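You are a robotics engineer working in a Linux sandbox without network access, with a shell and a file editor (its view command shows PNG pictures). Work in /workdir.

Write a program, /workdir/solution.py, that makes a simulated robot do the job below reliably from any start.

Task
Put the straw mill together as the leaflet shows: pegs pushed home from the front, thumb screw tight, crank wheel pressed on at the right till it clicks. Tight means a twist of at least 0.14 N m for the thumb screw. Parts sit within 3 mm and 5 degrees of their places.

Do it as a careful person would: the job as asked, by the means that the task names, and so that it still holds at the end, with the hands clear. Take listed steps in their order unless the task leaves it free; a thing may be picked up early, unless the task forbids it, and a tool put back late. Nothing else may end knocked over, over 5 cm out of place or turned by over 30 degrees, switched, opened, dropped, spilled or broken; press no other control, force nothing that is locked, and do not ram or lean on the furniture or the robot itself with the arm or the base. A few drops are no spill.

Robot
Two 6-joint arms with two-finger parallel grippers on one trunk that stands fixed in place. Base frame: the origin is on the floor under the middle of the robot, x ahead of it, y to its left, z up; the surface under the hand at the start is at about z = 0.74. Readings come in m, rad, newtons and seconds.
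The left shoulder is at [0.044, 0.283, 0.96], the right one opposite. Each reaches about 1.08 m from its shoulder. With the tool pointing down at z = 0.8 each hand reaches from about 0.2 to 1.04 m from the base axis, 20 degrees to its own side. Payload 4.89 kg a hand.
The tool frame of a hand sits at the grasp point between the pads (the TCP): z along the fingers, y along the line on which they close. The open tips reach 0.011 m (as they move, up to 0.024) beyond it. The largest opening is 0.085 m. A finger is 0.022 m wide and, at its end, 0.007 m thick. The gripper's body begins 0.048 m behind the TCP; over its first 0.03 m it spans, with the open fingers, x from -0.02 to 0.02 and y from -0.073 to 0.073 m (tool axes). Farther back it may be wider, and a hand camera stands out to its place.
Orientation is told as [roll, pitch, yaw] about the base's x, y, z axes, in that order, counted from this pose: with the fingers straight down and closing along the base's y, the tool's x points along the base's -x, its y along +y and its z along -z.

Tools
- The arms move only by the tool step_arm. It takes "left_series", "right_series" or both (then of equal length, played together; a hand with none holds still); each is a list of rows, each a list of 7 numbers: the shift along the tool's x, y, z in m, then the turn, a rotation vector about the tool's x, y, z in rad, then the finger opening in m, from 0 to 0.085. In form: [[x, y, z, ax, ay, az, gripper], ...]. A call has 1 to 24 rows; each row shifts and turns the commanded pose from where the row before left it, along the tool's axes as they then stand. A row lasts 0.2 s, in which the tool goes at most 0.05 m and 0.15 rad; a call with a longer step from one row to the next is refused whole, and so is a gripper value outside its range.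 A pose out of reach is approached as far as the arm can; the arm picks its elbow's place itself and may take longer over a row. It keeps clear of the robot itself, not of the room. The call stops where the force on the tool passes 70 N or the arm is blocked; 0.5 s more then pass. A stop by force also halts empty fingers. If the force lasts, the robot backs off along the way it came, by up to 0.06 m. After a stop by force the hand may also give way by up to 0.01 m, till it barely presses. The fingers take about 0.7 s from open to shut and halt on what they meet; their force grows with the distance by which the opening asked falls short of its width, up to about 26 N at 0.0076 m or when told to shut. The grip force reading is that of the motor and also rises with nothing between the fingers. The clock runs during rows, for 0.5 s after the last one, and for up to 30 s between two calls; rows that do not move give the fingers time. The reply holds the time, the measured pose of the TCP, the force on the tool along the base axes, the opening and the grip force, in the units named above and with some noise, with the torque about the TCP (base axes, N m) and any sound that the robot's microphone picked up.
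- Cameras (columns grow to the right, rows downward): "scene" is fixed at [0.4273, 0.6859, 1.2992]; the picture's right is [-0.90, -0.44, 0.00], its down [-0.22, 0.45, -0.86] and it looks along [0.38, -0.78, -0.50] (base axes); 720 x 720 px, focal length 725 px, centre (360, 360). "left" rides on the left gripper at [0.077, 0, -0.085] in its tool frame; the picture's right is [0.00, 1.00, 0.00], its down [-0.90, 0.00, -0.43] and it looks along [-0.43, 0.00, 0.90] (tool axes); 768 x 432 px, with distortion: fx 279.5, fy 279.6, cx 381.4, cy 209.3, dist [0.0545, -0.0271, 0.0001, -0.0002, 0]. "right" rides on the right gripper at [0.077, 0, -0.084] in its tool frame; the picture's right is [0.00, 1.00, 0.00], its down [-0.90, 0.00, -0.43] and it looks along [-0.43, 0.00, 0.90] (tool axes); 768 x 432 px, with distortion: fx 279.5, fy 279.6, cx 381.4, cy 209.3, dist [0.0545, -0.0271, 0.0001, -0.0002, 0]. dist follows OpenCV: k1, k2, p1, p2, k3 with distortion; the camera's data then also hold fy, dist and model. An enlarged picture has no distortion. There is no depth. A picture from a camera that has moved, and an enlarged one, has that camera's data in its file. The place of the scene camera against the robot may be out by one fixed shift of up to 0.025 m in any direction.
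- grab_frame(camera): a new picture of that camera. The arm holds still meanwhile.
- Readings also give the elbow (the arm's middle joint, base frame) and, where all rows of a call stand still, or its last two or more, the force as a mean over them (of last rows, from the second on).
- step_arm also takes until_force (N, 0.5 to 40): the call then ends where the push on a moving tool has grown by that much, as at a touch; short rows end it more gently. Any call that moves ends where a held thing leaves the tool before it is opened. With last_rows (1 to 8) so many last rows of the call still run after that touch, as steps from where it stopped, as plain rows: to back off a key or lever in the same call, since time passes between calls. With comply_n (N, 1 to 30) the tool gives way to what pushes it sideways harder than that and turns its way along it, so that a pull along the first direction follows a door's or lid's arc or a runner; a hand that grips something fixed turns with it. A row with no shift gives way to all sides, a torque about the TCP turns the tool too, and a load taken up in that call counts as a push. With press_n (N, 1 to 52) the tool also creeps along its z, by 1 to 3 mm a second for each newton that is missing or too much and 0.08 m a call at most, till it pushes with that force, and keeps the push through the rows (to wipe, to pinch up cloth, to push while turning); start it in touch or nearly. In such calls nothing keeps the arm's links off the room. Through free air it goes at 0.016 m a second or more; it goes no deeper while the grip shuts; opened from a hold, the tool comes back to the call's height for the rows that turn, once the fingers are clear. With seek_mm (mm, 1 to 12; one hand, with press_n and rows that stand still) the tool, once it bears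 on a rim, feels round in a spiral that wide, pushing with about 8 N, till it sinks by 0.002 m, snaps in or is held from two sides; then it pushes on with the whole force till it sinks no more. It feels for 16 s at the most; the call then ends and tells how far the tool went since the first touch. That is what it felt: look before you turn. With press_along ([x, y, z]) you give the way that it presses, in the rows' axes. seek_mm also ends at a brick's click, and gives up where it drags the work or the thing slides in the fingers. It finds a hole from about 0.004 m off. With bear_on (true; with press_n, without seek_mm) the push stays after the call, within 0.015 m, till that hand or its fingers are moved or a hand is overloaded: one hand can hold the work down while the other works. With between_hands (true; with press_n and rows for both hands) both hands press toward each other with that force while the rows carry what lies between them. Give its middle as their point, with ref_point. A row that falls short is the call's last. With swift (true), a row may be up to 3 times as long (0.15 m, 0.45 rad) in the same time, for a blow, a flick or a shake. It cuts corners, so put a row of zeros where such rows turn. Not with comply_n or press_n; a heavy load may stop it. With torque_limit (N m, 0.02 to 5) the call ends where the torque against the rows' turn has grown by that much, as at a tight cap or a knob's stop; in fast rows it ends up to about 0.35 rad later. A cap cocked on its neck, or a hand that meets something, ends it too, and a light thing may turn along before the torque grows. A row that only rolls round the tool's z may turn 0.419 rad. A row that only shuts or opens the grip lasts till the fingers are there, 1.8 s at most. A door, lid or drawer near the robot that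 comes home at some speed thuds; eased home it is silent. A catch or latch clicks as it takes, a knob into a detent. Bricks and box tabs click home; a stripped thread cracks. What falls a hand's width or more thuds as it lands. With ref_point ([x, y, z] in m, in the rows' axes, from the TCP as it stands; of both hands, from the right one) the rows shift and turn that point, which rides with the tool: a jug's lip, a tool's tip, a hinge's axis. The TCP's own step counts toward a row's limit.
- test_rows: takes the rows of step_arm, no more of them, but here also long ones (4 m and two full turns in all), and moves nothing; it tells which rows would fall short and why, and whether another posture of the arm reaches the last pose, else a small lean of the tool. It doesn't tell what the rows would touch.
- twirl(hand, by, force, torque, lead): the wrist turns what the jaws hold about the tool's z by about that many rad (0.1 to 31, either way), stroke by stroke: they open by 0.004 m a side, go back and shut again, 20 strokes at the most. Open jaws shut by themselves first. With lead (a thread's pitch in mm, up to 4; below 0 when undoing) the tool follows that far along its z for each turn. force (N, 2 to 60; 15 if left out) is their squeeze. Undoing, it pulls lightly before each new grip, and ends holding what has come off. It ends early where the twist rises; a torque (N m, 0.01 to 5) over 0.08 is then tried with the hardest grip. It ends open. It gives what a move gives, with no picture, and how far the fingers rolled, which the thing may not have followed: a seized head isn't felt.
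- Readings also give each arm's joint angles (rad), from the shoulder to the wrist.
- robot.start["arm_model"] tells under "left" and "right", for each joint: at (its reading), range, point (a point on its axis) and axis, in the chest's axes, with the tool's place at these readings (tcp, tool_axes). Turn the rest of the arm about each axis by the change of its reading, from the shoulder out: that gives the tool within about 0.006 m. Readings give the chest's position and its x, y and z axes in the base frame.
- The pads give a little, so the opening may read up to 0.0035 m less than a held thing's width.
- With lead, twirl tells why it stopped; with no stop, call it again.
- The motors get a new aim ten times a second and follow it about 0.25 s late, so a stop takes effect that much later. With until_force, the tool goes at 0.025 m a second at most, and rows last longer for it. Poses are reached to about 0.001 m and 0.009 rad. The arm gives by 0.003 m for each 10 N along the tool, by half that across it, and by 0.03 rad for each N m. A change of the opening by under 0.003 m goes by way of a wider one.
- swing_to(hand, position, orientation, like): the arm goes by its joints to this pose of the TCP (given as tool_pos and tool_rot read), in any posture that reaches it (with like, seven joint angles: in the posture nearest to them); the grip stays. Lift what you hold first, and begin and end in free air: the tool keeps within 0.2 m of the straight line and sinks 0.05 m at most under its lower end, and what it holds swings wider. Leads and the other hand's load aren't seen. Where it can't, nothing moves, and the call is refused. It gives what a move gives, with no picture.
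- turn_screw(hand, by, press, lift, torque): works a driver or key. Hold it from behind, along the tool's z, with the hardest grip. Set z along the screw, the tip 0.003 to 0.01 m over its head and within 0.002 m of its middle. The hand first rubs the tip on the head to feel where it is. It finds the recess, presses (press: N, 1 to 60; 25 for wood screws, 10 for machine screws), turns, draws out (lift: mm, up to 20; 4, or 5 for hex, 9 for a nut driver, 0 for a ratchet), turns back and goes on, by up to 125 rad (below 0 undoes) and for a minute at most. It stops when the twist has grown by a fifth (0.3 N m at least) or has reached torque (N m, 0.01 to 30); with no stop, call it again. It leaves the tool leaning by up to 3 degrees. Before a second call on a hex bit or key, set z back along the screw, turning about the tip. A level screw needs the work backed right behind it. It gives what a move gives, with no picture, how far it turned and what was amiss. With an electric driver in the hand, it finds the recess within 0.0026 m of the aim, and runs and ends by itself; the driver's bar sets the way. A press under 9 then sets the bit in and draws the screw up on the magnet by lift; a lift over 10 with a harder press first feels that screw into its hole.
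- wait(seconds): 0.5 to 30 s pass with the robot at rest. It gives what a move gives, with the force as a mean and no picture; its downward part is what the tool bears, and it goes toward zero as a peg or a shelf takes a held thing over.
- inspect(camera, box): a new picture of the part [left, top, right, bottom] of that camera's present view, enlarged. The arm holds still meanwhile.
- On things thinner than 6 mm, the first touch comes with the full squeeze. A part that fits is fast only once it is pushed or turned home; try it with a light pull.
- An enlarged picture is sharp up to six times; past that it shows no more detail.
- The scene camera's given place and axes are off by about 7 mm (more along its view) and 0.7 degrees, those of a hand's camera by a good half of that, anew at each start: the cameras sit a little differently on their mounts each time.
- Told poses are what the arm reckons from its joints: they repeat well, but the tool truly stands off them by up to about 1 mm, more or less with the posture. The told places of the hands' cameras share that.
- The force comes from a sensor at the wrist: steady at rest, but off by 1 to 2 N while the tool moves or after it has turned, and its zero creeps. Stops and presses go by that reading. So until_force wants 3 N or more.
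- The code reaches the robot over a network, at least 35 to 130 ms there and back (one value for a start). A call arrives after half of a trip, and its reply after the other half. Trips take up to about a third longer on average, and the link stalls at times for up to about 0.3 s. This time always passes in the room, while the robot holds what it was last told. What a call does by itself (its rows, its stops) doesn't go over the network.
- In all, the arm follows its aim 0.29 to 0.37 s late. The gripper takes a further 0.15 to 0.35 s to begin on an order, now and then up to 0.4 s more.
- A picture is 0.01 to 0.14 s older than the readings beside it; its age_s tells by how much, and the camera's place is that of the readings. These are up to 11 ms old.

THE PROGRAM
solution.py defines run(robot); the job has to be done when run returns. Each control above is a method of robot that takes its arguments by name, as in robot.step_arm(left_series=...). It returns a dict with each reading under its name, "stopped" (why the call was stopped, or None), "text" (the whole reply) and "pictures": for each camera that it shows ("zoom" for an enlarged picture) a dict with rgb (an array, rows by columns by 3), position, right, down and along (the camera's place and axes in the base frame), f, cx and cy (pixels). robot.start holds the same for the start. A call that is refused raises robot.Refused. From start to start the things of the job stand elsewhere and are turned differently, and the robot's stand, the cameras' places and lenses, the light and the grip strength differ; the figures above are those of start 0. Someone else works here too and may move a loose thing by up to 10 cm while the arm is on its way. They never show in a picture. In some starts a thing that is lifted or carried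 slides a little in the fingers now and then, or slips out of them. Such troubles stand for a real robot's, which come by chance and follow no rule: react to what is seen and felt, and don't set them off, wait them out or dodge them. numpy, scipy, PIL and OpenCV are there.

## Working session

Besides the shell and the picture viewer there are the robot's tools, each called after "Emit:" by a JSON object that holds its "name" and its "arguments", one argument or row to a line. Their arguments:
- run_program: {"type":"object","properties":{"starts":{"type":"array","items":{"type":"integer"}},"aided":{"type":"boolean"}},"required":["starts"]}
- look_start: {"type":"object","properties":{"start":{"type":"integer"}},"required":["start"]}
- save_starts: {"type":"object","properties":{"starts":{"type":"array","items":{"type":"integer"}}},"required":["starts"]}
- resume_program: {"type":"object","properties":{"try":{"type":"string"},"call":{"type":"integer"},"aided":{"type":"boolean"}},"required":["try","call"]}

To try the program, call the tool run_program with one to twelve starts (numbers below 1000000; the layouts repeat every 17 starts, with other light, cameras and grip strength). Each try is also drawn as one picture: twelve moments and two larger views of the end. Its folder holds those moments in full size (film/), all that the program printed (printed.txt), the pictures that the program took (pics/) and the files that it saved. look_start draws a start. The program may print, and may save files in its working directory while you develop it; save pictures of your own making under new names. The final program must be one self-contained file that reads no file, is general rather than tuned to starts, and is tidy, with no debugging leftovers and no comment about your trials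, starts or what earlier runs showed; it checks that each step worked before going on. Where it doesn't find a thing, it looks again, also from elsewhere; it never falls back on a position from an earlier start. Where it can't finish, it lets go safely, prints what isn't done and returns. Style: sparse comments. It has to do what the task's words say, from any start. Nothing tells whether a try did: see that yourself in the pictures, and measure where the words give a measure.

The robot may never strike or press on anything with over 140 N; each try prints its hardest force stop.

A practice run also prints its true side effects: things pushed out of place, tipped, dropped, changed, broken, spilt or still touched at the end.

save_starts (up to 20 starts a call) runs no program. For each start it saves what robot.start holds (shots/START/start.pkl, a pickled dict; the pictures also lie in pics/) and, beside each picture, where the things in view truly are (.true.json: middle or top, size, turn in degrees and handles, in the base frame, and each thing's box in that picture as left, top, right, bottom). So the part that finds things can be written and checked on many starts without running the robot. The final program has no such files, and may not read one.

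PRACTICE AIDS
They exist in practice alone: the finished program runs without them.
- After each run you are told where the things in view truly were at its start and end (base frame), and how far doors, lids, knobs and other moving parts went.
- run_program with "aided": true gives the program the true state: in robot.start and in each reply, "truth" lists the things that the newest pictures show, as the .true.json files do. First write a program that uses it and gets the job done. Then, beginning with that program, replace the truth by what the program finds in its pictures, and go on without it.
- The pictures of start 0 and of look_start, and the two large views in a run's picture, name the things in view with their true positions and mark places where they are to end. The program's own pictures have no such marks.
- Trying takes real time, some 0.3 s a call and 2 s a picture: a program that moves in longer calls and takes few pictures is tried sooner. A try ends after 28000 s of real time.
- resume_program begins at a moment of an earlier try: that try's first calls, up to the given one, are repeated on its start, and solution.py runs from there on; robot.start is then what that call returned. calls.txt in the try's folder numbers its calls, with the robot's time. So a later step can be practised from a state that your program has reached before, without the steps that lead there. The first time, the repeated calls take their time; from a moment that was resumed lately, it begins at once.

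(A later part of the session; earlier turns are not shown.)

```bash
cd /workdir && sed -n 1,420p solution.py
```

```text
"""Assembles the straw mill: models are fitted to the camera pictures, and each part is set in under force control."""
import collections
import contextlib
import functools
import itertools

import cv2
import numpy as np
from scipy import ndimage
from scipy.spatial import cKDTree
from scipy.spatial.transform import Rotation, Slerp

MM = 0.001
X, Y, Z = np.eye(3)
DOWN = np.diag([-1.0, 1.0, -1.0])
TABLE = 0.74
OPEN = 0.085


# ---------------------------------------------------------------- geometry

def rot(v):
    return cv2.Rodrigues(np.asarray(v, float))[0]


def rotvec(R):
    return Rotation.from_matrix(R[:3, :3]).as_rotvec()


def norm(v):
    return np.linalg.norm(v, axis=-1)


def unit(v):
    return v / np.maximum(norm(v), 1e-12)[..., None]


def pose(p=(0, 0, 0), R=None):
    T = np.eye(4)
    T[:3, 3] = p
    if R is not None:
        T[:3, :3] = R
    return T


def turn(v):
    return pose(R=rot(v))


def turned(axis, degrees):
    return [turn(axis * np.radians(d)) for d in degrees]


def inv(T):
    return pose(-T[:3, :3].T @ T[:3, 3], T[:3, :3].T)


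def apply(T, P):
    return np.asarray(P) @ T[:3, :3].T + T[:3, 3]


def offset(A, B):
    """The distance and the angle between two poses."""
    return norm(A[:3, 3] - B[:3, 3]), np.arccos(np.clip((np.sum(A[:3, :3] * B[:3, :3]) - 1) / 2, -1, 1))


def within(A, B, distance, angle):
    return bool(np.all(np.array(offset(A, B)) < (distance, angle)))


def spread(a, b, pitch):
    n = max(1, int(round(norm(b - a) / pitch)))
    return a + (b - a) * ((np.arange(n) + 0.5) / n)[:, None]


def edge_rows(points, tangents, n1=(0, 0, 0), n2=(0, 0, 0), fillet=0.0):
    """Edge samples as rows of point, tangent, the two face normals and the fillet's radius."""
    columns = [np.broadcast_to(c, points.shape) for c in (points, tangents, n1, n2)]
    return np.hstack(columns + [np.full((len(points), 1), fillet)])


class Box:
    def __init__(self, xs, ys, zs, colour, fillet=0.0):
        self.lo, self.hi = np.sort([xs, ys, zs]).T * MM
        self.colour, self.fillet = colour, fillet * MM
        self.normals = np.vstack([np.eye(3), -np.eye(3)])
        self.offsets = np.r_[self.hi, -self.lo]
        self.corners = np.array(list(itertools.product(*zip(self.lo, self.hi))))

    def edges(self, pitch):
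        middle = (self.lo + self.hi) / 2
        for a, b in itertools.combinations(self.corners, 2):
            if np.count_nonzero(a - b) == 1:
                n1, n2 = np.diag(np.sign(a - middle))[a == b]
                yield edge_rows(spread(a, b, pitch), unit(b - a), n1, n2, self.fillet)

    def contours(self, eye, pitch):
        return []

    def skin(self, pitch):
        ticks = [np.linspace(a, b, int(np.ceil((b - a) / pitch)) + 1) for a, b in zip(self.lo, self.hi)]
        P = np.stack(np.meshgrid(*ticks), -1).reshape(-1, 3)
        return P[((P == self.lo) | (P == self.hi)).any(1)]


class Slanted(Box):
    """A box that is turned about the y axis, then shifted."""

    def __init__(self, at, degrees, *box):
        super().__init__(*box)
        self.T = pose(np.array(at) * MM, rot(Y * np.radians(degrees)))
        self.normals, self.corners = self.normals @ self.T[:3, :3].T, apply(self.T, self.corners)
        self.offsets += self.normals @ self.T[:3, 3]

    def skin(self, pitch):
        return apply(self.T, super().skin(pitch))


class Round:
    """A cylinder or a cone along one of the axes."""

    def __init__(self, axis, span, radii, colour, fillet=0.0, at=(0, 0, 0), rims=(0, 1)):
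        self.axis, self.colour, self.fillet, self.rims = axis, colour, fillet * MM, rims
        self.ends = (np.array(at) + np.outer(span, axis)) * MM
        self.radii = np.broadcast_to(radii, 2) * MM
        self.slope = (self.radii[1] - self.radii[0]) / ((span[1] - span[0]) * MM)
        out = spokes(axis, 16)
        side = unit(out - self.slope * axis)
        self.corners = np.vstack([c + r * out for c, r in zip(self.ends, self.radii)])
        self.normals = np.vstack([side, -axis, axis])
        self.offsets = np.r_[(side * self.corners[:16]).sum(1) - 0.02 * self.radii.max(),
                             -self.ends[0] @ axis, self.ends[1] @ axis]

    def edges(self, pitch):
        for k in self.rims:
            out = spokes(self.axis, max(8, int(2 * np.pi * self.radii[k] / pitch)))
            yield edge_rows(self.ends[k] + self.radii[k] * out, np.cross(self.axis, out),
                            out, (2 * k - 1) * self.axis, self.fillet)

    def contours(self, eye, pitch):
        along = (eye - self.ends[0]) @ self.axis
        across = eye - self.ends[0] - along * self.axis
        c = (self.radii[0] + self.slope * along) / max(norm(across), 1e-9)
        if abs(c) < 0.95:
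            for s in (-1, 1):
                out = c * unit(across) + s * np.sqrt(1 - c * c) * np.cross(self.axis, unit(across))
                a, b = self.ends + np.outer(self.radii, out)
                yield edge_rows(spread(a, b, pitch), unit(b - a))

    def skin(self, pitch):
        (a, b), (ra, rb) = self.ends, self.radii
        rings = [(a + k * (b - a), ra + k * (rb - ra)) for k in np.linspace(0, 1, int(norm(b - a) / pitch) + 2)]
        rings += [(c, r) for c, full in ((a, ra), (b, rb)) for r in np.arange(0, full, pitch)]
        return np.vstack([c + r * spokes(self.axis, int(2 * np.pi * r / pitch) + 1) for c, r in rings])


def spokes(axis, n):
    a = np.arange(n) * 2 * np.pi / n
    return np.outer(np.cos(a), np.roll(axis, 1)) + np.outer(np.sin(a), np.roll(axis, 2))


def ring(centre, axis, radius):
    out = spokes(axis, int(4 * radius))
    return edge_rows((np.array(centre) + radius * out) * MM, np.cross(axis, out))


def window(centre, u, v):
    c = [(np.array(centre) + i * u + j * v) * MM for i, j in ((-1, -1), (1, -1), (1, 1), (-1, 1))]
    return np.vstack([edge_rows(spread(a, b, 1.5 * MM), unit(b - a)) for a, b in zip(c, c[1:] + c[:1])])


class Shape:
    """A union of convex solids, with marks (the rims of holes) on its faces."""

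    def __init__(self, solids, marks=(), pitch=2.0):
        self.solids, self.marks, self.pitch = solids, marks, pitch * MM
        self.corners = np.vstack([s.corners for s in solids])
        self.lo, self.hi = self.corners.min(0), self.corners.max(0)
        self.middle = (self.lo + self.hi) / 2
        self.radius = norm(self.corners - self.middle).max()

    def skin(self):
        P = np.vstack([s.skin(max(self.pitch, 3 * MM)) for s in self.solids])
        return P[self.distance(P) > -0.2 * MM]

    def edges(self):
        rows = np.vstack([e for s in self.solids for e in s.edges(self.pitch)])
        P, a, b = rows[:, :3], rows[:, 6:9] * 0.3 * MM, rows[:, 9:12] * 0.3 * MM
        beside = (self.distance(P + a - b) < 0).astype(int) + (self.distance(P - a + b) < 0)
        opposite = self.distance(P + a + b) < 0
        rows[opposite, 12] = 0
        return np.vstack([rows[beside == opposite], *self.marks])

    def distances(self, P):
        return np.array([(s.normals @ P.T - s.offsets[:, None]).max(0) for s in self.solids])

    def distance(self, P):
        return self.distances(P).min(0)

    def cast(self, origin, rays, grow=0.0):
        """For each solid, the multiple of each ray at which it enters the solid, or infinity."""
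        hits = []
        for s in self.solids:
            rate = rays @ s.normals.T
            rate[np.abs(rate) < 1e-12] = 1e-12
            t = (s.offsets + grow - origin @ s.normals.T) / rate
            enter = np.where(rate < 0, t, 0).max(-1)
            leave = np.where(rate > 0, t, np.inf).min(-1)
            hits.append(np.where((enter > 0) & (enter < leave), enter, np.inf))
        return np.array(hits)

    def outline(self, eye):
        """Points and tangents of the edges as they appear from the eye."""
        rows = np.vstack([self.edges] + [c for s in self.solids for c in s.contours(eye, self.pitch)])
        rows = rows[self.cast(eye, rows[:, :3] - eye, -0.1 * MM).min(0) > 1]
        P, D, n1, n2, r = np.split(rows, [3, 6, 9, 12], axis=1)
        sight = unit(eye - P)
        f1, f2 = (n1 * sight).sum(1), (n2 * sight).sum(1)
        graze = unit(np.cross(D, sight))
        graze *= np.sign((graze * (n1 + n2)).sum(1))[:, None]
        crease = (f1 > 0) & (f2 > 0)
        out = np.where(crease[:, None], unit(n1 + n2), graze)
        weight = np.where(crease & (r[:, 0] > 0), 0.3, 1.0)
        return P + r * (out - n1 - n2), D, weight


# ---------------------------------------------------------------- the kit, in mm
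# The mill's axes: x to its right, y to its back, z up from the table.

def mirrored(xs, ys, zs, colour, fillet=0.0):
    def both(s):
        return {tuple(sorted(s)), tuple(sorted(-v for v in s))}
    return [Box(a, b, zs, colour, fillet) for a in sorted(both(xs)) for b in sorted(both(ys))]


def chamfered(axis, span, radius, colour, cut, ends=(0, 1)):
    inner = span[0] + cut * (0 in ends), span[1] - cut * (1 in ends)
    cones = [Round(axis, (span[0], inner[0] + 1e-3), (radius - cut, radius), colour, rims=(0,)),
             Round(axis, (inner[1] - 1e-3, span[1]), (radius, radius - cut), colour, rims=(1,))]
    return [Round(axis, inner, radius, colour)] + [cones[k] for k in ends]


def roller(colour, right_end):
    return Shape(chamfered(X, (-45, 45), 20, colour, 1.5) + chamfered(X, (-64, -45), 6, 'steel', 1.0, (0,))
                 + chamfered(X, (45, right_end), 6, 'steel', 1.0, (1,)))


SHAPES = {
    'mill': Shape(
        mirrored((-85, 85), (-90, 90), (0, 14), 'wood', 1.5)
        + mirrored((46, 64), (10.7, 28), (14, 152.3), 'red', 0.8)
        + mirrored((46, 64), (6.6, 10.7), (14, 129.3), 'red', 0.8)
        + mirrored((46, 64), (-6.6, 6.6), (14, 45.3), 'red', 0.8)
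        + mirrored((-22, 22), (42.1, 70.1), (14, 53.5), 'red', 1.5)
        + mirrored((-15, 15), (52.1, 60.1), (53.5, 67), 'wood', 1.5),
        [window((x, y, 138.3), 3.85 * X, 3.85 * Z) for x in (-55, 55) for y in (-28, -10.7, 10.7, 28)], pitch=3.0),
    'pale roller': roller('pale', 83),
    'dark roller': roller('dark', 64),
    'saddle': Shape(
        mirrored((-37.5, 37.5), (-5.8, 5.8), (15.5, 25.5), 'brass', 0.6)
        + mirrored((37.5, 45.2), (-11, 11), (15.5, 25.5), 'brass', 0.6)
        + mirrored((45.2, 47), (-5.8, 5.8), (15.5, 25.5), 'brass', 0.6)
        + mirrored((47, 63), (-5.8, 5.8), (0, 25.5), 'brass', 0.6)),
    'bridge': Shape(
        mirrored((-45.3, 45.3), (-16, 16), (0, 18), 'wood', 0.6)
        + mirrored((45.3, 68), (-10, 10), (0, 18), 'wood', 0.6),
        [ring((0, 0, 18), Z, 8.5), ring((0, 0, 18), Z, 4.0), window((0, 0, 0), 4.5 * X, 4.5 * Y)]
        + [window((x, y, 9), 4.0 * X, 4.0 * Z) for x in (-55, 55) for y in (-10, 10)]),
    'peg': Shape(
        [Box((-9, 9), (-24, 0), (-9, 9), 'dark', 2.0), Round(Y, (0, 56), 3.0, 'wood', rims=(0,)),
         Round(Y, (56, 60), (3.0, 1.1), 'wood', rims=(1,))], pitch=1.5),
    'screw': Shape(
        [Round(Z, (0, 29), 3.8, 'steel', 1.2), Round(Z, (29, 32), 7, 'brass')]
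        + chamfered(Z, (32, 44), 15.7, 'brass', 1.1, (1,)), pitch=1.5),
    'guide': Shape(
        mirrored((-27, 27), (-30, 30), (0, 14.7), 'wood') + mirrored((21.6, 27), (-30, 30), (14.7, 21), 'dark', 0.8),
        [window((0, 0, z), 15.4 * X, 4.4 * Y) for z in (0, 14.7)]),
    'wheel': Shape(
        [Round(Z, (0, 14), 28, 'red'), Round(Z, (14, 17), 11, 'steel', 1.0, rims=(1,)),
         Round(Z, (14, 20), 4.4, 'pale', at=(20, 0, 0), rims=(0,)),
         Round(Z, (20, 26), (4.4, 6.6), 'pale', at=(20, 0, 0), rims=()),
         Round(Z, (26, 40), (6.6, 7.1), 'pale', 2.5, at=(20, 0, 0), rims=(1,))]),
    'block': Shape(mirrored((-22, 22), (-22, 22), (0, 24), 'wood'), [window((0, 0, 24), 4.7 * X, 4.7 * Y)]),
    'cradle': Shape(mirrored((-40, 40), (-40, 40), (-25, -20), 'wood')
                    + mirrored((-40, 40), (13, 20), (-20, -15), 'wood')),
    'leaflet': Shape([Box((-210, 210), (41 * k, 41 * k + 41), (0, 2), 'white') for k in range(8)], pitch=8.0),
}


def resting(kind, *turns):
    """The part on the table in each of the given attitudes."""
    return [pose(-apply(T, SHAPES[kind].corners)[:, 2].min() * Z) @ T for T in turns]


# How each thing can lie, the usual way first.
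STANCES = {
    'pale roller': resting('pale roller', np.eye(4)),
    'dark roller': resting('dark roller', np.eye(4)),
    'saddle': resting('saddle', *turned(X, (0, 72, 180))),
    'bridge': resting('bridge', *turned(X, (0, 90, 180))),
    'peg': resting('peg', np.eye(4)),
    'screw': resting('screw', *turned(X, (0, 69, 180, 90))),
    'guide': resting('guide', *turned(X, (0, 90, 180)), *turned(Y, [90])),
    'wheel': resting('wheel', *turned(Y, (0, 90, 149))),
    'block': resting('block', np.eye(4)),
}
RESTS = {kind: stances[kind == 'screw'] for kind, stances in STANCES.items()}
SPINS = {'pale roller': X, 'dark roller': X, 'screw': Z, 'wheel': Z}


def upright(kind, T):
    """Of the poses in which the part looks the same, the one nearest to upright."""
    if kind == 'peg':
        return max((T @ A for A in turned(Y, range(0, 360, 90))), key=lambda U: U[2, 2])
    return T @ turn(X * -np.arctan2(T[2, 1], T[2, 2])) if 'roller' in kind else T


def spun(kind, T, like):
    """The pose of a round part, turned about its own axis to go with the other pose."""
    axis = SPINS.get(kind, 0 * Z)
    return T @ turn(axis * (rotvec(inv(T) @ like) @ axis))


def headings(kind, stance):
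    """Turns about the vertical that make the thing look different, close enough for a search."""
    shape = SHAPES[kind]
    same = [np.abs(shape.distance(apply(inv(stance) @ h @ stance, shape.skin))).max() < MM
            for h in turned(Z, (10, 90, 180, 360))]
    return turned(Z, range(0, (10, 90, 180, 360)[same.index(True)], 10 if shape.radius > 0.043 else 15))


class Step:
    """A step of the leaflet: where a part sits, in which attitudes, and how it goes in."""

    def __init__(self, name, kind, seat, attitudes, way, depth, standoff=(0, 0, 20), shorts=(0,)):
        self.name, self.kind, self.way, self.depth, self.shorts = name, kind, way, depth * MM, shorts
        self.goals = [pose(np.array(seat) * MM) @ A for A in attitudes]
        self.entry = -way * (self.depth + 5 * MM)
        self.standoff = self.entry + np.array(standoff) * MM

    def nearest_goal(self, T):
        return spun(self.kind, min(self.goals, key=lambda G: offset(G, T)[1]), T)

    def errors(self, T):
        """How far a part at this pose stands out of its seat and to the side, how it tilts, and its whole turn."""
        goal = self.nearest_goal(T)
        shift, angle = (goal - T)[:3, 3], rotvec(T @ inv(goal))
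        return shift @ self.way, norm(np.cross(shift, self.way)), norm(np.cross(angle, self.way)), norm(angle)

    def begun(self, T):
        out, aside, tilt, _ = self.errors(T)
        return -0.012 < out < self.depth - 2 * MM and aside < 4 * MM and tilt < 0.25

    def seated(self, T, proud, square):
        out, aside, tilt, angle = self.errors(T)
        return -0.012 < out < proud and aside < 2.6 * MM and (angle if square else tilt) < np.radians(4)


EITHER_WAY = turned(Z, (0, 180))
ROLLED = turned(X, range(-54, 55, 6))
STEPS = [
    Step('pale roller', 'pale roller', (0, 0, 51.3), ROLLED, -Z, 121, shorts=(0, 4)),
    Step('dark roller', 'dark roller', (0, 0, 91.3), [a @ b for a in EITHER_WAY for b in ROLLED], -Z, 81),
    Step('saddle', 'saddle', (0, 0, 97.3), EITHER_WAY, -Z, 55),
    Step('bridge', 'bridge', (0, 0, 129.3), EITHER_WAY, -Z, 23),
    Step('left peg', 'peg', (-55, -28, 138.3), turned(Y, range(0, 360, 90)), Y, 60, (0, -20, 15)),
    Step('right peg', 'peg', (55, -28, 138.3), turned(Y, range(0, 360, 90)), Y, 60, (0, -20, 15)),
    Step('thumb screw', 'screw', (0, 0, 132), turned(Z, range(0, 360, 30)), -Z, 15.3),
    Step('back guide', 'guide', (0, 56.1, 53.8), EITHER_WAY, -Z, 13.2, (0, 0, 8), (0, 4, 7, 9.5)),
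    Step('front guide', 'guide', (0, -56.1, 53.8), EITHER_WAY, -Z, 13.2, (0, -25, 15)),
    Step('crank wheel', 'wheel', (69, 0, 51.3), [A @ turn(Y * np.pi / 2) for A in turned(X, range(0, 360, 15))], -X, 14,
         (1, 0, 20)),
]


# ---------------------------------------------------------------- fitting models to pictures

class Slack:
    """A small unknown shift and turn, with the spread that each component is expected to have."""

    def __init__(self, shift, angle):
        self.sigma = np.r_[np.broadcast_to(shift, 3), np.broadcast_to(angle, 3)] + 1e-7
        self.x = np.zeros(6)

    @property
    def T(self):
        return pose(self.x[:3], rot(self.x[3:]))


class Body:
    """A shape at a pose, which a fit may change about a pivot."""

    def __init__(self, kind, T, shape=None):
        self.kind, self.shape, self.propped = kind, shape or SHAPES[kind], False
        self.loosen(T, 0, 0)

    def loosen(self, T, shift, angle, pivot=None):
        self.pivot = pose(apply(T, self.shape.middle)) if pivot is None else pivot
        self.rest, self.slack = inv(self.pivot) @ T, Slack(shift, angle)
        return self

    @property
    def T(self):
        return self.pivot @ self.slack.T @ self.rest

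    @property
    def middle(self):
        return apply(self.T, self.shape.middle)


class View:
    """An undistorted picture with its camera, and the parts of the robot that screen it."""

    def __init__(self, picture, mount, screens=()):
        self.rgb = cv2.GaussianBlur(picture['rgb'].astype(np.float32), (0, 0), 0.8)
        self.f, self.centre = picture['f'], np.array([picture['cx'], picture['cy']]) - 0.5
        self.size = np.array(self.rgb.shape[1::-1])
        self.told = camera_pose(picture)
```

```bash
cd /workdir && ls runs/036_start66/film; cat runs/036_start66/printed.txt | head -40; grep -n -i "peg" runs/036_start66/log.txt | tail -60
```

```text
00_0s.png
01_35s.png
02_113s.png
03_167s.png
04_241s.png
05_404s.png
06_564s.png
07_884s.png
08_1035s.png
09_1209s.png
10_1492s.png
11_1705s.png
bridge: dropped for the test
right peg: dropped for the test
thumb screw: dropped for the test
thumb screw: tight at 0.47 N m
back guide: dropped for the test
front guide: dropped for the test
crank wheel: dropped for the test
7:[44] found peg 1.26 [ 905.5 -221.6  748.5] True 0.80
8:[44] found peg 1.25 [ 707.2 -207.8  748.9] True 0.75
55:[138]   refit peg (0.99 534) level [-0.4  0.4 -0.   2.6 -3.6  3.4]
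56:[138]   refit peg (0.97 713) level [ 0.4 -0.  -0.1  4.7 -7.4 -0.1]
85:[206] plan left peg right 0.48 seat 0.00 [ -0.  -17.   17.7] 18.00 0.00
86:[209]   refit peg (0.99 175) level [ 0.4  0.1 -0.3  0.  -1.6 -6. ]
88:[214]   sight peg (0.99 109) [-0.8 -0.1  0. ] [ 0.2  2.8 -9.6]
89:[217]   sight peg (0.99 108) (1.00 100) [ 0.3 -0.1 -0.4] [-0.9 10.2 -1.9] mill (0.97 355) (0.97 198) [-0.1 -0.1  0.4]
90:[220]   sight peg (0.93 135) (0.99 100) [-0.1 -0.4  0.2] [-0.1  0.7 -1.3] mill (0.98 399) (0.94 203) [ 0.  -0.2  0.6]
94:[227]   examine peg 0.96 205 [-55.  -28.  137.3] [ 1.1 -2.8 -0.1]
95:[227] plan right peg right 0.48 seat 0.00 [ -0.  -17.   17.7] 18.00 0.00
96:[230]   refit peg (1.00 174) level [-0.1  0.2 -0.3  0.1 -1.  -2.5]
98:[236] DROP peg [ 693.6 -180.3  858.1]
106:[272] found peg 1.22 [ 747.2 -184.8  747.9] False 0.95
108:[272] plan right peg right 3.28 seat 0.00 [ -0.  -27.9  21.8] 18.00 0.00
109:[276]   refit peg (0.99 165) level [ 0.3 -0.1 -0.2 -1.  -1.8 -1.3]
111:[281]   sight peg (0.98 98) [-0.3  0.2  0.1] [-0.1  1.7 -1.2]
112:[284]   sight peg (0.98 100) (0.94 130) [ 0.1 -0.5  0.5] [-0.4 -3.9  1.6] mill (0.95 489) (0.99 450) [ 0.7 -0.1  0.3]
113:[287]   sight peg (0.97 101) (0.96 129) [ 0.3 -0.1 -0.4] [ 0.8  5.5 -0.5] mill (0.98 437) (0.97 410) [ 0.7 -0.1  0.3]
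117:[294]   examine peg 0.97 217 [ 55.7 -28.3 137.4] [ 1.8  2.5 -0.7]
224:[693]   examine peg 0.93 871 [-54.9 -28.1 137.6] [ 0.5 -0.8 -0.5]
225:[693]   examine peg 0.92 859 [ 55.8 -28.  137.5] [-0.1 -0.4  0.6]
```

View /workdir/runs/036_start66/film.png

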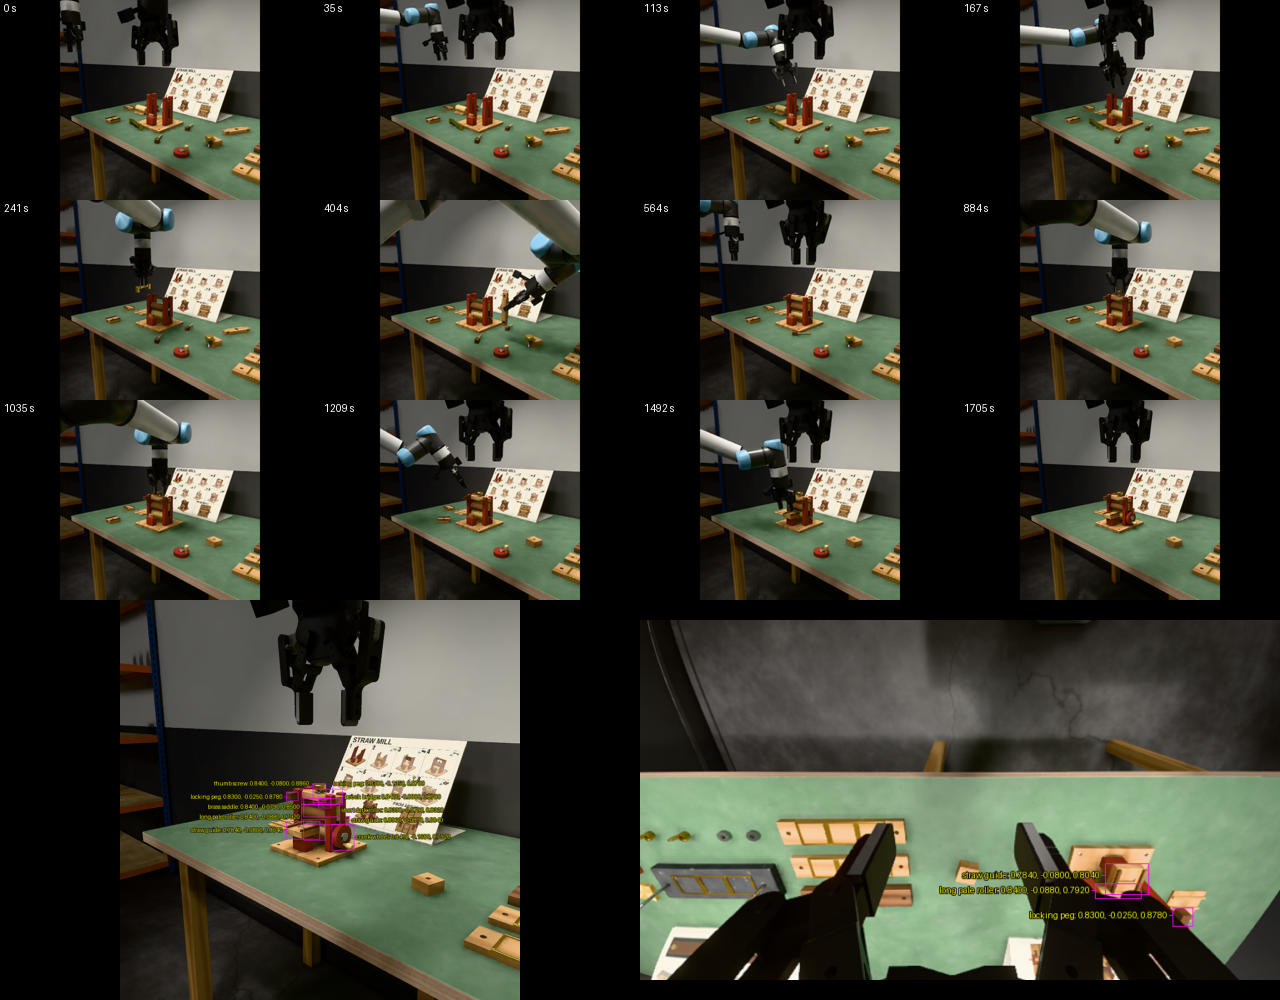

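```bash
cd /workdir && cat runs/036_start70/printed.txt | head -20; tail -45 runs/036_start70/log.txt; ls runs/036_start70/*.pkl
```

```text
saddle: dropped for the test
bridge: dropped for the test
left peg: dropped for the test
right peg: no way was found to bring the right peg in
right peg: dropped for the test
right peg: no peg is seen
right peg: no peg is seen
right peg: no peg is seen
right peg: no way was found to bring the right peg in
right peg: no peg is seen
right peg: no peg is seen
the right peg could not be put in
[765]   top 373.12 180.74
[765]   refit guide (0.92 993) level [-0.6  1.   0.5  3.   4.3 -0.1]
[765]   top 320.39 155.48
[765]   refit screw (0.92 505) level [  -0.5    0.    -0.1    1.7    0.6 -160.3]
[765]   refit peg (0.45 154) FREE [ -5.1   0.3  -2.5 -15.7  41.9  14.7]
[784] search 0 ['peg']
[802]   refit wheel (0.90 437) level [1.  0.1 0.1 2.9 1.2 7.9]
[802]   refit guide (0.92 902) level [-0.1 -0.9 -0.4  1.8 -1.3  3.7]
[802]   top 288.57 120.64
[802]   refit guide (0.95 1051) level [ 0.5 -1.  -0.5  3.8  0.4 -0.9]
[802]   top 366.21 215.61
[802]   refit screw (0.90 551) level [   0.6   -0.1    0.6   -1.9    0.9 -151.3]
[821] search 50 ['peg']
[839]   refit wheel (0.90 659) level [ -1.2   0.4  -0.9  -8.2   5.  -21.8]
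[839]   refit guide (0.95 859) level [ 0.4  1.7 -0.4  2.7 -3.2 -1.1]
[839]   top 297.18 128.85
[839]   refit guide (0.98 641) level [-0.2  1.8  0.5  2.5  1.5  2.3]
[839]   top 244.39 128.46
[839]   refit screw (0.91 629) level [ -1.3   0.2  -0.4  -5.    2.2 -20.8]
[858] search -50 ['peg']
[858] SETBACK no peg is seen
[876]   refit wheel (0.95 478) level [ 0.4 -0.6 -0.1 -2.3 -6.3  9.8]
[876]   refit guide (0.95 1047) level [-0.2 -0.7 -1.3 -1.  -7.  -5. ]
[876]   top 370.07 184.20
[876]   refit guide (0.92 974) level [-0.3 -0.8  0.4  2.6  6.9 -2.1]
[876]   top 313.34 142.64
[876]   refit screw (0.91 507) level [   0.6   -0.1    0.     0.5    0.  -200.5]
[895] search 0 ['peg']
[913]   refit wheel (0.91 435) level [ 0.9  0.3 -0.2  3.8  1.2 12.1]
[913]   refit guide (0.92 904) level [-0.1 -1.  -0.5  1.2 -2.9  4.1]
[913]   top 290.41 119.95
[913]   refit guide (0.95 1040) level [ 0.5 -1.2 -0.7  4.8  2.   1.6]
[913]   top 362.81 216.54
[913]   refit screw (0.90 546) level [   0.8    0.     0.6   -0.6   -0.1 -105.8]
[932] search 50 ['peg']
[950]   refit wheel (0.90 676) level [ -1.3   0.4  -1.1  -7.7   5.3 -22.6]
[950]   refit guide (0.95 873) level [ 0.3  1.8 -0.3  2.7 -1.4 -0.4]
[950]   top 303.15 136.91
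[950]   refit guide (0.98 641) level [-0.2  2.   0.8  4.   1.3  0. ]
[950]   top 242.58 127.08
[950]   refit screw (0.90 645) level [ -1.3   0.2  -0.4  -4.8   2.3 -15.2]
[969] search -50 ['peg']
[969] SETBACK no peg is seen
[969] GIVEN UP the right peg could not be put in
[970] END ['right peg', 'thumb screw', 'back guide', 'front guide', 'crank wheel'] 791.17
runs/036_start70/ck044.pkl
runs/036_start70/ck067.pkl
runs/036_start70/ck091.pkl
runs/036_start70/ck101.pkl
runs/036_start70/ck159.pkl
runs/036_start70/ck168.pkl
runs/036_start70/ck208.pkl
runs/036_start70/ck231.pkl
runs/036_start70/ck240.pkl
runs/036_start70/ck299.pkl
runs/036_start70/ck314.pkl
runs/036_start70/ck341.pkl
runs/036_start70/ck451.pkl
runs/036_start70/ck562.pkl
runs/036_start70/ck673.pkl
runs/036_start70/ck747.pkl
runs/036_start70/ck858.pkl
runs/036_start70/ck969.pkl
runs/036_start70/survey.pkl
```

```bash
cd /workdir && sed -n 420,900p solution.py
```

```text
        self.told = camera_pose(picture)
        self.mount, self.slack = mount, Slack(0.4 * MM, 0.0012)
        self.screens = list(screens)

    @property
    def T(self):
        return self.told @ self.mount.T @ self.slack.T

    def project(self, P):
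        C = apply(inv(self.T), P)
        return self.f * C[..., :2] / np.maximum(C[..., 2:], 1e-3) + self.centre

    def holds(self, uv, margin=2):
        return ((uv > margin) & (uv < self.size - 1 - margin)).all(-1)

    def hits(self, P, bodies, grow):
        """For each body: the sight lines to the points that pass near it, and where they meet its solids."""
        eye = self.T[:3, 3]
        rays = unit(P - eye)
        for b in list(bodies) + self.screens:
            T = b.T
            near = np.flatnonzero(norm(np.cross(rays, apply(T, b.shape.middle) - eye)) < b.shape.radius + grow)
            if len(near):
                yield b, near, b.shape.cast(apply(inv(T), eye), (P[near] - eye) @ T[:3, :3], grow)

    def hidden(self, P, bodies):
        mask = np.zeros(len(P), bool)
        for _, near, hits in self.hits(P, bodies, 0.5 * MM):
            mask[near] |= hits.min(0) < 1
        return mask

    def render(self, bodies, grow):
        """The depth and the name of the colour that the bodies would show, in a coarse picture."""
        uv = np.stack(np.meshgrid(*(np.arange(1.5, n, 4) for n in self.size)), -1)
        P = apply(self.T, np.dstack([(uv - self.centre) / self.f, np.ones(uv.shape[:2])]).reshape(-1, 3))
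        depth, colour = np.full(len(P), 9, np.float32), np.full(len(P), 'green')
        for b, near, hits in self.hits(P, bodies, grow):
            front = hits.min(0) < depth[near]
            depth[near[front]] = hits.min(0)[front]
            colour[near[front]] = np.array([s.colour for s in b.shape.solids])[hits.argmin(0)[front]]
        return depth.reshape(uv.shape[:2]), colour.reshape(uv.shape[:2])

    def enlarged(self, coarse):
        return cv2.resize(coarse.astype(np.float32), tuple(map(int, self.size)), interpolation=cv2.INTER_NEAREST)


def camera_pose(picture):
    U, _, V = np.linalg.svd(np.array([picture['right'], picture['down'], picture['along']]).T)
    return pose(picture['position'], U @ V)


def sample(image, uv):
    uv = uv.astype(np.float32)
    return cv2.remap(image, uv[..., 0], uv[..., 1], cv2.INTER_LINEAR, borderMode=cv2.BORDER_REPLICATE)


class Trace:
    """The visible edges of a body in a view, and the picture's edges within a reach (in metres) of them."""
    PEAKS = 4

    def __init__(self, view, body, others, reach):
        self.view, self.body = view, body
        T = body.T
        P, D, weight = body.shape.outline(apply(inv(T), view.T[:3, 3]))
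        W = apply(T, P)
        uv = view.project(W)
        along = (view.project(W + D @ T[:3, :3].T * 1e-4) - uv) / 1e-4
        scale = view.f / np.maximum(apply(inv(view.T), W)[:, 2], 1e-3)
        keep = view.holds(uv, 5) & (norm(along) > 0.25 * scale)
        keep[keep] = ~view.hidden(W[keep], [o for o in others if o is not body])
        self.P, self.uv, self.weight, self.scale = P[keep], uv[keep], weight[keep], scale[keep]
        if not keep.any():
            return
        along = unit(along[keep])
        self.normal = along[:, ::-1] * [1, -1]
        n = int(np.clip(reach * np.median(self.scale), 4, 60)) + 2
        steps = np.arange(-n, n + 1.0)
        line = self.uv[:, None] + steps[None, :, None] * self.normal[:, None]
        colour = sum(sample(view.rgb, line + k * along[:, None]) for k in (-1.5, 0, 1.5)) / 3
        slope = (colour[:, 2:] - colour[:, :-2]) / 2
        level = cv2.blur(colour, (7, 1), borderType=cv2.BORDER_REPLICATE)[:, 1:-1] + 8
        bright = (slope * unit(level)).sum(-1)
        g = np.sqrt(bright ** 2 + 6 * np.maximum((slope ** 2).sum(-1) - bright ** 2, 0))
        a, b, c = g[:, :-2], g[:, 1:-1], g[:, 2:]
        strength = np.where((b > a) & (b >= c), b / (norm(level[:, 1:-1]) + 30), 0)
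        place = steps[2:-2] + 0.5 * (a - c) / np.minimum(a - 2 * b + c, -1e-6)
        best = np.argsort(-strength, axis=1)[:, :self.PEAKS]
        self.found = np.take_along_axis(place, best, 1)
        self.strength = np.clip((np.take_along_axis(strength, best, 1) - 0.018) / 0.07, 0, 1.5)

    def best_shift(self, reach):
        """The shift, of up to so many pixels, that lays the outline on the strongest edges."""
        rgb, uv, normal = self.view.rgb, self.uv[::3], self.normal[::3]
        slopes = [g / (norm(rgb)[..., None] + 40) for g in np.gradient(rgb, axis=(1, 0))]
        shifts = np.array(list(itertools.product(range(-reach, reach + 1), repeat=2)))
        across = sum(sample(g, uv + shifts[:, None]) * n[:, None] for g, n in zip(slopes, normal.T))
        return shifts[np.minimum(norm(across), 0.12).mean(1).argmax()]

    def match(self, blur):
        """Each sample's offset in pixels to its likeliest edge, the belief in it, and the sample's place."""
        W = apply(self.body.T, self.P)
        gap = self.found - ((self.view.project(W) - self.uv) * self.normal).sum(1)[:, None]
        width = np.maximum(blur * self.scale, 1.0)[:, None]
        belief = self.strength * np.exp(-0.5 * (gap / width) ** 2)
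        best = belief.argmax(1)[:, None]
        return np.take_along_axis(gap, best, 1)[:, 0], np.minimum(belief.max(1), 1), W

    def equations(self, blur):
        gap, belief, W = self.match(blur)
        camera = self.view.T
        C = apply(inv(camera), W)
        g = np.c_[self.normal, -(self.normal * C[:, :2]).sum(1) / C[:, 2]] * (self.view.f / C[:, 2:])
        by_camera = -np.c_[g, np.cross(C, g)]
        pivot = self.body.pivot
        g = g @ camera[:3, :3].T @ pivot[:3, :3]
        by_body = np.c_[g, np.cross(apply(inv(pivot), W) - self.body.slack.x[:3], g)]
        noise = np.hypot(1.0, max(blur, 0.4 * MM) * self.scale)
        terms = [(self.view.mount, by_camera), (self.view.slack, by_camera), (self.body.slack, by_body)]
        return terms, gap, belief * self.weight / noise ** 2


def trace_all(views, bodies, others, reach):
    everything = list(bodies) + [o for o in others if o not in bodies]
    traces = [Trace(v, b, everything, reach) for v in views for b in bodies]
    return [t for t in traces if len(t.P)]


def fit(views, bodies, slacks, others=(), blurs=(2.0, 1.0, 0.5, 0.25)):
    """Adjusts the given slacks until the bodies' edges lie on those of the pictures; blurs are in mm."""
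    index = {id(s): 6 * i for i, s in enumerate(slacks)}
    prior = np.concatenate([s.sigma for s in slacks]) ** -2.0
    for blur in np.array(blurs) * MM:
        traces = trace_all(views, bodies, others, 3 * blur)
        for _ in range(6):
            H, b = np.diag(prior), -prior * np.concatenate([s.x for s in slacks])
            for t in traces:
                terms, gap, weight = t.equations(blur)
                terms = [(index[id(s)], J) for s, J in terms if id(s) in index]
                if terms:
                    k = np.concatenate([np.arange(i, i + 6) for i, _ in terms])
                    J = np.hstack([J for _, J in terms])
                    H[np.ix_(k, k)] += J.T @ (J * weight[:, None])
                    b[k] += J.T @ (gap * weight)
            for s, step in zip(slacks, np.linalg.solve(H, b).reshape(-1, 6)):
                s.x = s.x + step


def support(views, body, others=(), blur=0.4):
    """The share of the body's visible edges that the pictures bear out, and the number of samples."""
    traces = trace_all(views, [body], others, 3 * blur * MM)
    if not traces:
        return 0.0, 0
    belief = np.concatenate([t.match(blur * MM)[1] for t in traces])
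    weight = np.concatenate([t.weight for t in traces])
    return float(np.minimum(2 * belief, 1) @ weight / weight.sum()), len(weight)


def merit(views, body, others):
    """Tells rival poses apart: it grows with each edge that is borne out and falls with each that is not."""
    share, samples = support(views, body, others, 0.25)
    return (share - 0.6) * samples


# ---------------------------------------------------------------- finding things

COLOURS = ('green', 'red', 'dark', 'wood', 'pale', 'brass', 'white', 'steel')


def ramp(v, a, b):
    return np.clip((v - a) / (b - a), 0, 1)


def band(v, a, b, c, d):
    return np.minimum(ramp(v, a, b), ramp(v, d, c))


def colour_maps(rgb):
    """How well each pixel goes with each of COLOURS; the green table top sets white balance and brightness."""
    r, g, b = np.moveaxis(rgb, -1, 0)
    table = (g > 1.08 * r) & (g > 1.03 * b) & (g > 45)
    ref = np.median(rgb[table], 0) if table.mean() > 0.03 else np.array([100, 130, 104])
    tint = np.clip(np.sqrt(1.03 * ref[0] / ref[2]), 0.9, 1.1)
    hsv = cv2.cvtColor((rgb * [1 / tint, 1, tint] / ref[1]).astype(np.float32), cv2.COLOR_RGB2HSV)
    h, s, v = np.moveaxis(hsv, -1, 0)
    h = (h + 60) % 360 - 60
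    tinted = ramp(s, 0.08, 0.16) * ramp(v, 0.1, 0.2)
    green = band(h, 75, 95, 165, 185) * ramp(s, 0.06, 0.12) * ramp(v, 0.15, 0.3)
    return np.dstack([
        green,
        band(h, -30, -20, 13, 19) * ramp(s, 0.2, 0.35) * tinted,
        band(h, 0, 10, 34, 50) * ramp(v, 1.4, 1.05) * tinted,
        band(h, 20, 27, 44, 54) * ramp(v, 0.5, 0.95) * ramp(s, 0.9, 0.7) * tinted,
        band(h, 34, 41, 58, 68) * ramp(v, 0.8, 1.15) * ramp(s, 0.75, 0.55) * tinted,
        band(h, 36, 43, 68, 80) * ramp(s, 0.4, 0.65) * tinted,
        ramp(s, 0.22, 0.14) * ramp(v, 0.95, 1.2) * (1 - green),
        (1 - green) * ramp(s, 0.5, 0.25)]).astype(np.float32)


class Chart:
    """What several views say about the colour at each place of level planes above the table."""

    def __init__(self, views, lo, hi, cell, screens=()):
        self.views, self.cell, self.levels = views, cell, {}
        ticks = [np.arange(a, b, cell) for a, b in zip(lo[:2], hi[:2])]
        self.grid = np.stack(np.meshgrid(*ticks, [TABLE], indexing='ij'), -1)[:, :, 0]
        self.maps = []
        for v in views:
            clear = v.enlarged(v.render(screens, 2 * MM)[0] > 2)[..., None]
            self.maps.append(np.uint8(255 * np.dstack([colour_maps(v.rgb) * clear, clear])))

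    def level(self, height):
        """The mean of each colour over the views, and whether any view sees the table through the place."""
        key = int(round(height / (5 * MM)))
        if key not in self.levels:
            total, bare = 0, 0
            for v, maps in zip(self.views, self.maps):
                uv = v.project(self.grid + key * 5 * MM * Z)
                seen = sample(maps, uv) * v.holds(uv)[..., None] / np.float32(255)
                total, bare = total + seen, np.maximum(bare, seen[..., 0])
            self.levels[key] = np.moveaxis(total[..., :-1] / np.maximum(total[..., -1:], 1), -1, 0).copy(), bare
        return self.levels[key]

    def bare(self, points):
        cells = np.round((points - self.grid[0, 0])[:, :2] / self.cell).astype(int)
        return self.level(5 * MM)[1][tuple(np.clip(cells, 0, np.array(self.grid.shape[:2]) - 1).T)]

    def score(self, shape, T):
        """For each place: how well the shape's top, and a margin round it, go with the colours there."""
        n = int((shape.radius + norm(shape.middle)) / self.cell) + 5
        ticks = np.arange(-n, n + 1) * self.cell
        starts = np.stack(np.meshgrid(ticks, ticks, [1.0], indexing='ij'), -1)[:, :, 0]
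        hits = shape.cast(apply(inv(T), starts), np.broadcast_to(-T[2, :3], starts.shape))
        inside = np.isfinite(hits.min(0))
        away, nearest = ndimage.distance_transform_edt(~inside, return_indices=True)
        owner, margin = hits.argmin(0)[tuple(nearest)], (away > 1) & (away < 3.5)
        masks = {}
        for k in np.unique(owner):
            height = 5 * MM * round(np.mean(1 - hits[k][inside & (owner == k)]) / (5 * MM))
            key = height, COLOURS.index(shape.solids[k].colour)
            masks[key] = masks.get(key, False) | (owner == k)
        contrast = inside / inside.sum() - 0.5 * margin / margin.sum()
        bare = np.maximum(self.level(0)[1], self.level(min(masks)[0])[1])
        total = correlate(bare, 0.5 * margin / margin.sum())
        for (height, colour), mask in masks.items():
            colours = self.level(height)[0]
            total += correlate(colours[colour], contrast * mask)
            total -= correlate(colours[0], 0.5 * inside * mask / inside.sum())
        return total / 1.5

    def search(self, kind, poses, count, prior=0.0):
        """The best places for a shape in any of the given poses, as pairs of score and pose."""
        scores = np.array([self.score(SHAPES[kind], T) for T in poses])
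        best, found = scores.max(0) + prior, []
        for _ in range(count):
            i, j = np.unravel_index(best.argmax(), best.shape)
            found.append((float(best[i, j]), pose(self.grid[i, j]) @ poses[scores[:, i, j].argmax()]))
            best[norm(self.grid - self.grid[i, j]) < 0.025] = -1
        return found


def correlate(image, kernel):
    return cv2.filter2D(image, -1, kernel.astype(np.float32), borderType=cv2.BORDER_CONSTANT)


class Volume:
    """For a part that may have fallen any way: how well the pictures go with its colours in each cell of space."""
    CELL, HEIGHT, LOW = 3 * MM, 0.21, 0.085

    def __init__(self, views, lo, hi, known, shape):
        self.shape, self.origin = shape, np.r_[lo[:2], TABLE - self.CELL]
        self.colours = sorted({s.colour for s in shape.solids})
        size = (np.r_[(hi - lo)[:2], self.HEIGHT] / self.CELL).astype(int)
        x, y, z = (o + k * self.CELL for o, k in zip(self.origin, np.indices(size, sparse=True)))
        at_mill = np.hypot(x - known[0].middle[0], y - known[0].middle[1]) < 0.13
        cells = np.int16(np.argwhere((z > TABLE) & ((z < TABLE + self.LOW) | at_mill)))
        total = np.zeros((len(cells), len(self.colours) + 1), np.float32)
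        for view in views:
            maps = self.evidence(view, known)
            for k in np.array_split(np.arange(len(cells)), len(cells) // 30000 + 1):
                P = self.origin + cells[k] * self.CELL
                uv = view.project(P)
                seen = sample(maps, uv[None])[0]
                visible = view.holds(uv) & (apply(inv(view.T), P)[:, 2] < seen[:, -1])
                total[k] += np.c_[seen[:, :-1], visible] * visible[:, None]
            hopeful = total[:, :-1].max(1) > -7
            cells, total = cells[hopeful], total[hopeful]
        P, gain = self.origin + cells * self.CELL, total[:, :-1] / (total[:, -1:] + 2)
        for b in known:
            near = np.flatnonzero(norm(P - b.middle) < b.shape.radius)
            gain[near[b.shape.distance(apply(inv(b.T), P[near])) < -MM]] = -1
        self.field = np.full((*size, len(self.colours)), -1, np.float16)
        self.field[tuple(cells.T)] = np.maximum(gain, -1)
        self.field[:, :, 1] = -0.2
        self.likely = P[gain.max(1) > 0.35]

    def evidence(self, view, known):
        """How much better each pixel goes with each colour than with what is known to be there, and that depth."""
        maps, (depth, expected) = dict(zip(COLOURS, cv2.split(colour_maps(view.rgb)))), view.render(known, 0.0)
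        explained = maps['steel'] * (1 - maps['white'])
        maps['white'] = np.maximum(maps['steel'], 0.6)
        if self.shape.solids[0].colour == 'pale':
            pale = np.minimum(2 * maps['pale'], 1)
            maps.update(pale=np.maximum(pale, 0.85 * maps['wood']), wood=maps['wood'] * (1 - 0.7 * pale))
        for colour in COLOURS:
            explained = np.maximum(explained, maps[colour] * view.enlarged(ndimage.binary_dilation(expected == colour)))
        gain = np.dstack([np.maximum(maps[colour], 0.4) - explained for colour in self.colours])
        return np.dstack([np.minimum(gain, 5 * gain), view.enlarged(depth)])

    def search(self, seeds, starts, count):
        """Lets a swarm of poses climb to where the part fills such cells and a shell round it does not."""
        rng, shape = np.random.default_rng(len(seeds)), self.shape
        P = rng.uniform(shape.lo - 8 * MM, shape.hi + 8 * MM, (9000, 3))
        gap = shape.distance(P)
        P = np.vstack([P[(gap > -3 * MM) & (gap < -MM)][:80], P[(gap > 4 * MM) & (gap < 7 * MM)][:60]])
        colour = np.array([self.colours.index(s.colour) for s in shape.solids])[shape.distances(P).argmin(0)]

        def score(places, turns):
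            W = (P - shape.middle) @ turns.as_matrix().transpose(0, 2, 1) + places[:, None]
            cells = np.clip(((W - self.origin) / self.CELL + 0.5).astype(int), 0, np.array(self.field.shape[:3]) - 1)
            gain = self.field[(*np.moveaxis(cells, -1, 0), colour)].astype(np.float32)
            return gain[:, :80].mean(1) - gain[:, 80:].clip(0).mean(1)

        if not len(seeds):
            return []
        places = np.vstack([rng.choice(seeds, 12000)] + [apply(T, shape.middle) for T in starts])
        turns = np.vstack([rng.normal(size=(12000, 4))] + [Rotation.from_matrix(T[:3, :3]).as_quat() for T in starts])
        best = score(places, Rotation.from_quat(turns))
        for step, rounds, rivals in ((12 * MM, 25, 100), (7 * MM, 40, 40), (4 * MM, 50, 20), (2 * MM, 50, 12)):
            for _ in range(rounds):
                shifts, swings = rng.normal(0, step / 2, (2, *places.shape))
                moved, swung = places + shifts, Rotation.from_quat(turns) * Rotation.from_rotvec(swings / levers(shape))
                scores = score(moved, swung)
                k = scores > best
                places[k], turns[k], best[k] = moved[k], swung.as_quat()[k], scores[k]
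            k = leaders(places, best, rivals)[:rivals * 25]
            places, turns, best = places[k], turns[k], best[k]
        found = []
        for gain, place, R in zip(best, places, Rotation.from_quat(turns).as_matrix()):
            T = pose(place, R) @ pose(-shape.middle)
            near = [inv(other) @ T for _, other in found if norm(apply(other, shape.middle) - place) < 0.06]
            if len(near) < 5 and all(shape.distance(apply(A, shape.corners)).max() > 4 * MM for A in near):
                found.append((gain, T))
        return found[:count]


def levers(shape):
    half = (shape.hi - shape.lo) / 2
    return np.sqrt(half @ half - half ** 2)


def leaders(places, scores, count):
    """The indices of the few best in each small region, the best first."""
    taken, kept = collections.Counter(), []
    for k in np.argsort(-scores):
        region = tuple(places[k] // 0.04)
        taken[region] += 1
        if taken[region] <= count:
            kept.append(k)
    return kept


# ---------------------------------------------------------------- the arms

class Setback(Exception):
    """A step did not go as it should."""


def tip_reach(width):
    """How far the finger tips stand beyond the TCP at this opening."""
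    return np.sqrt(0.0571 ** 2 - (width / 2 - 0.0052) ** 2) - 0.0328


def gripper(width):
    return gripper_shape(int(round(width / MM)))


@functools.lru_cache(None)
def gripper_shape(width):
    w, t, bow = width / 2, tip_reach(width * MM) / MM, 61.5 + 0.135 * width
    boxes = [((-11, 11), (w, w + 7), (t - 38, t)),
             ((-8, 8), (w + 7, w + 13.5), (t - 42, t - 6)),
             ((-13.5, 13.5), (w, w + 20), (t - 58, t - 38)),
             ((-9, 9), (w + 20, w + 31), (t - 58, t - 43)),
             ((-9, 9), (w + 20, (w + 31 + bow) / 2), (t - 75, t - 52)),
             ((-9, 9), (40, bow), (-95, t - 70)),
             ((-17.5, 17.5), (min(w, 14), w + 8), (-60, t - 58)),
             ((-17.5, 17.5), (-35, 35), (-72, -49)),
             ((-19.5, 19.5), (-42.5, 42.5), (-103, -72))]
    solids = [b for xs, ys, zs in boxes for b in mirrored(xs, ys, zs, 'black')]
    solids += [Round(Z, (-195, -103), 38, 'black'), Round(Z, (-103, -70), (38, 20), 'black'),
               Box((-54, -30), (-16.5, 16.5), (-121, -84), 'black'),
               Slanted((80, 0, -99.5), -25.5, (-13, 13), (-13, 13), (-13, 13), 'black'),
               Slanted((80, 0, -99.5), -25.5, (-52, -13), (-5, 5), (-6, 4.5), 'black')]
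    return Shape(solids, pitch=8.0)


def segment_distance(P, a, b):
    k = np.clip((P - a) @ (b - a) / ((b - a) @ (b - a)), 0, 1)
    return norm(P - a - k[:, None] * (b - a))


class Hand:
    """One arm: its kinematics (the left arm mirrors the right), its readings and its moves."""
    LINK = 0.047

    def __init__(self, rig, side):
        self.rig, self.side = rig, side
        self.mirror = np.array([1.0, 1.0 if side == 'right' else -1.0, 1.0])
        model = rig.state['arm_model'][side]
        p, axes = np.array(model['point']), np.array(model['axis'])
        self.shoulder = p[0] + rig.state['chest position']
        self.upper, self.fore = norm(np.cross(p[3] - p[0], axes[1])), norm(np.cross(p[4] - p[3], axes[1]))
        self.offset, self.wrist = abs((p[5] - p[0]) @ axes[1]), abs((p[6] - p[5]) @ axes[5])
        self.length = abs((model['tcp'] - p[5]) @ axes[6])
        self.limits = np.delete(model['range'], 2, 0) + [0.08, -0.08]
        self.limits[2, 0], self.limits[4] = 0.14, (0.45, np.pi - 0.45)
        self.camera = inv(self.T) @ camera_pose(rig.state['pictures'][side])
        self.home = pose(self.shoulder + self.mirror * [0.44, 0.0, 0.12], DOWN)
        self.aim, self.opening, self.load, self.grip = self.T, OPEN, None, None

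    def read(self, name):
        return np.array(self.rig.state[f'{self.side}_{name}'], float)

    @property
    def T(self):
        return pose(self.read('tool_pos'), Rotation.from_euler('xyz', self.read('tool_rot')).as_matrix() @ DOWN)

    @property
    def q(self):
        return np.delete(self.read('joint angles'), 2)

    @property
    def width(self):
        return float(self.read('width'))

    @property
    def force(self):
        return self.read('ft_force')

    def ik(self, T, strict=True):
        """Joint angles for any array of poses; NaN where a pose is out of reach."""
        x, y, z = (T[..., :3, k] * self.mirror * self.mirror[k] for k in range(3))
        W = (T[..., :3, 3] - self.shoulder) * self.mirror - self.length * z
        with np.errstate(invalid='ignore'):
            pan = np.arctan2(W[..., 1], W[..., 0]) - np.arcsin(self.offset / norm(W[..., :2]))
            out = np.stack([np.cos(pan), np.sin(pan), 0 * pan], -1)
            side = np.cross(Z, out)
            link = unit(np.cross(z, side))
            V = W - self.wrist * link
            u, v = (V * out).sum(-1), V[..., 2]
            elbow = np.arccos((u * u + v * v - self.upper ** 2 - self.fore ** 2) / (2 * self.upper * self.fore))
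            lift = np.arctan2(u, v) - np.arctan2(self.fore * np.sin(elbow), self.upper + self.fore * np.cos(elbow))
            pitch = np.arctan2(-link[..., 2], (link * out).sum(-1))
            q = np.stack([pan, lift, elbow, lift + elbow - pitch, np.arccos((z * side).sum(-1)),
                          np.arctan2((y * link).sum(-1), -(x * link).sum(-1))], -1)
            good = ((q > self.limits[:, 0]) & (q < self.limits[:, 1])).all(-1) & (pitch > -1.6) & (pitch < 1.1)
        return np.where(good[..., None], q, np.nan) if strict else q

    def chain(self, q):
        """The tool's pose and the arm's links, as pairs of end points."""
        out = np.array([np.cos(q[0]), np.sin(q[0]), 0])
        side = np.array([-out[1], out[0], 0])
        pitch = q[1] + q[2] - q[3]
        link, down = out * np.cos(pitch) - Z * np.sin(pitch), -out * np.sin(pitch) - Z * np.cos(pitch)
        z, b = side * np.cos(q[4]) + down * np.sin(q[4]), side * np.sin(q[4]) - down * np.cos(q[4])
        x, y = b * np.sin(q[5]) - link * np.cos(q[5]), b * np.cos(q[5]) + link * np.sin(q[5])
        elbow = self.upper * (out * np.sin(q[1]) + Z * np.cos(q[1]))
        w1 = elbow + self.fore * (out * np.sin(q[1] + q[2]) + Z * np.cos(q[1] + q[2]))
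        w2 = w1 + self.offset * side
        w3 = w2 + self.wrist * link
        links = [(elbow, w1), (w1 - 0.02 * side, w2), (w2 - 0.025 * link, w3), (w3 - 0.025 * z, w3 + 0.04 * z)]
        R = np.array([x, y, z]).T * np.outer(self.mirror, self.mirror)
        tool = pose(self.shoulder + (w3 + self.length * z) * self.mirror, R)
        return tool, self.shoulder + np.array(links) * self.mirror

    def bodies(self):
        """The gripper and the links where they stand now."""
        found = [Body('gripper', self.T, gripper(self.width))]
        for a, b in self.chain(self.q)[1]:
            R = Rotation.align_vectors([b - a], [Z])[0].as_matrix()
            tube = Round(Z, (-40, norm(b - a) / MM + 40), 45, 'black')
```

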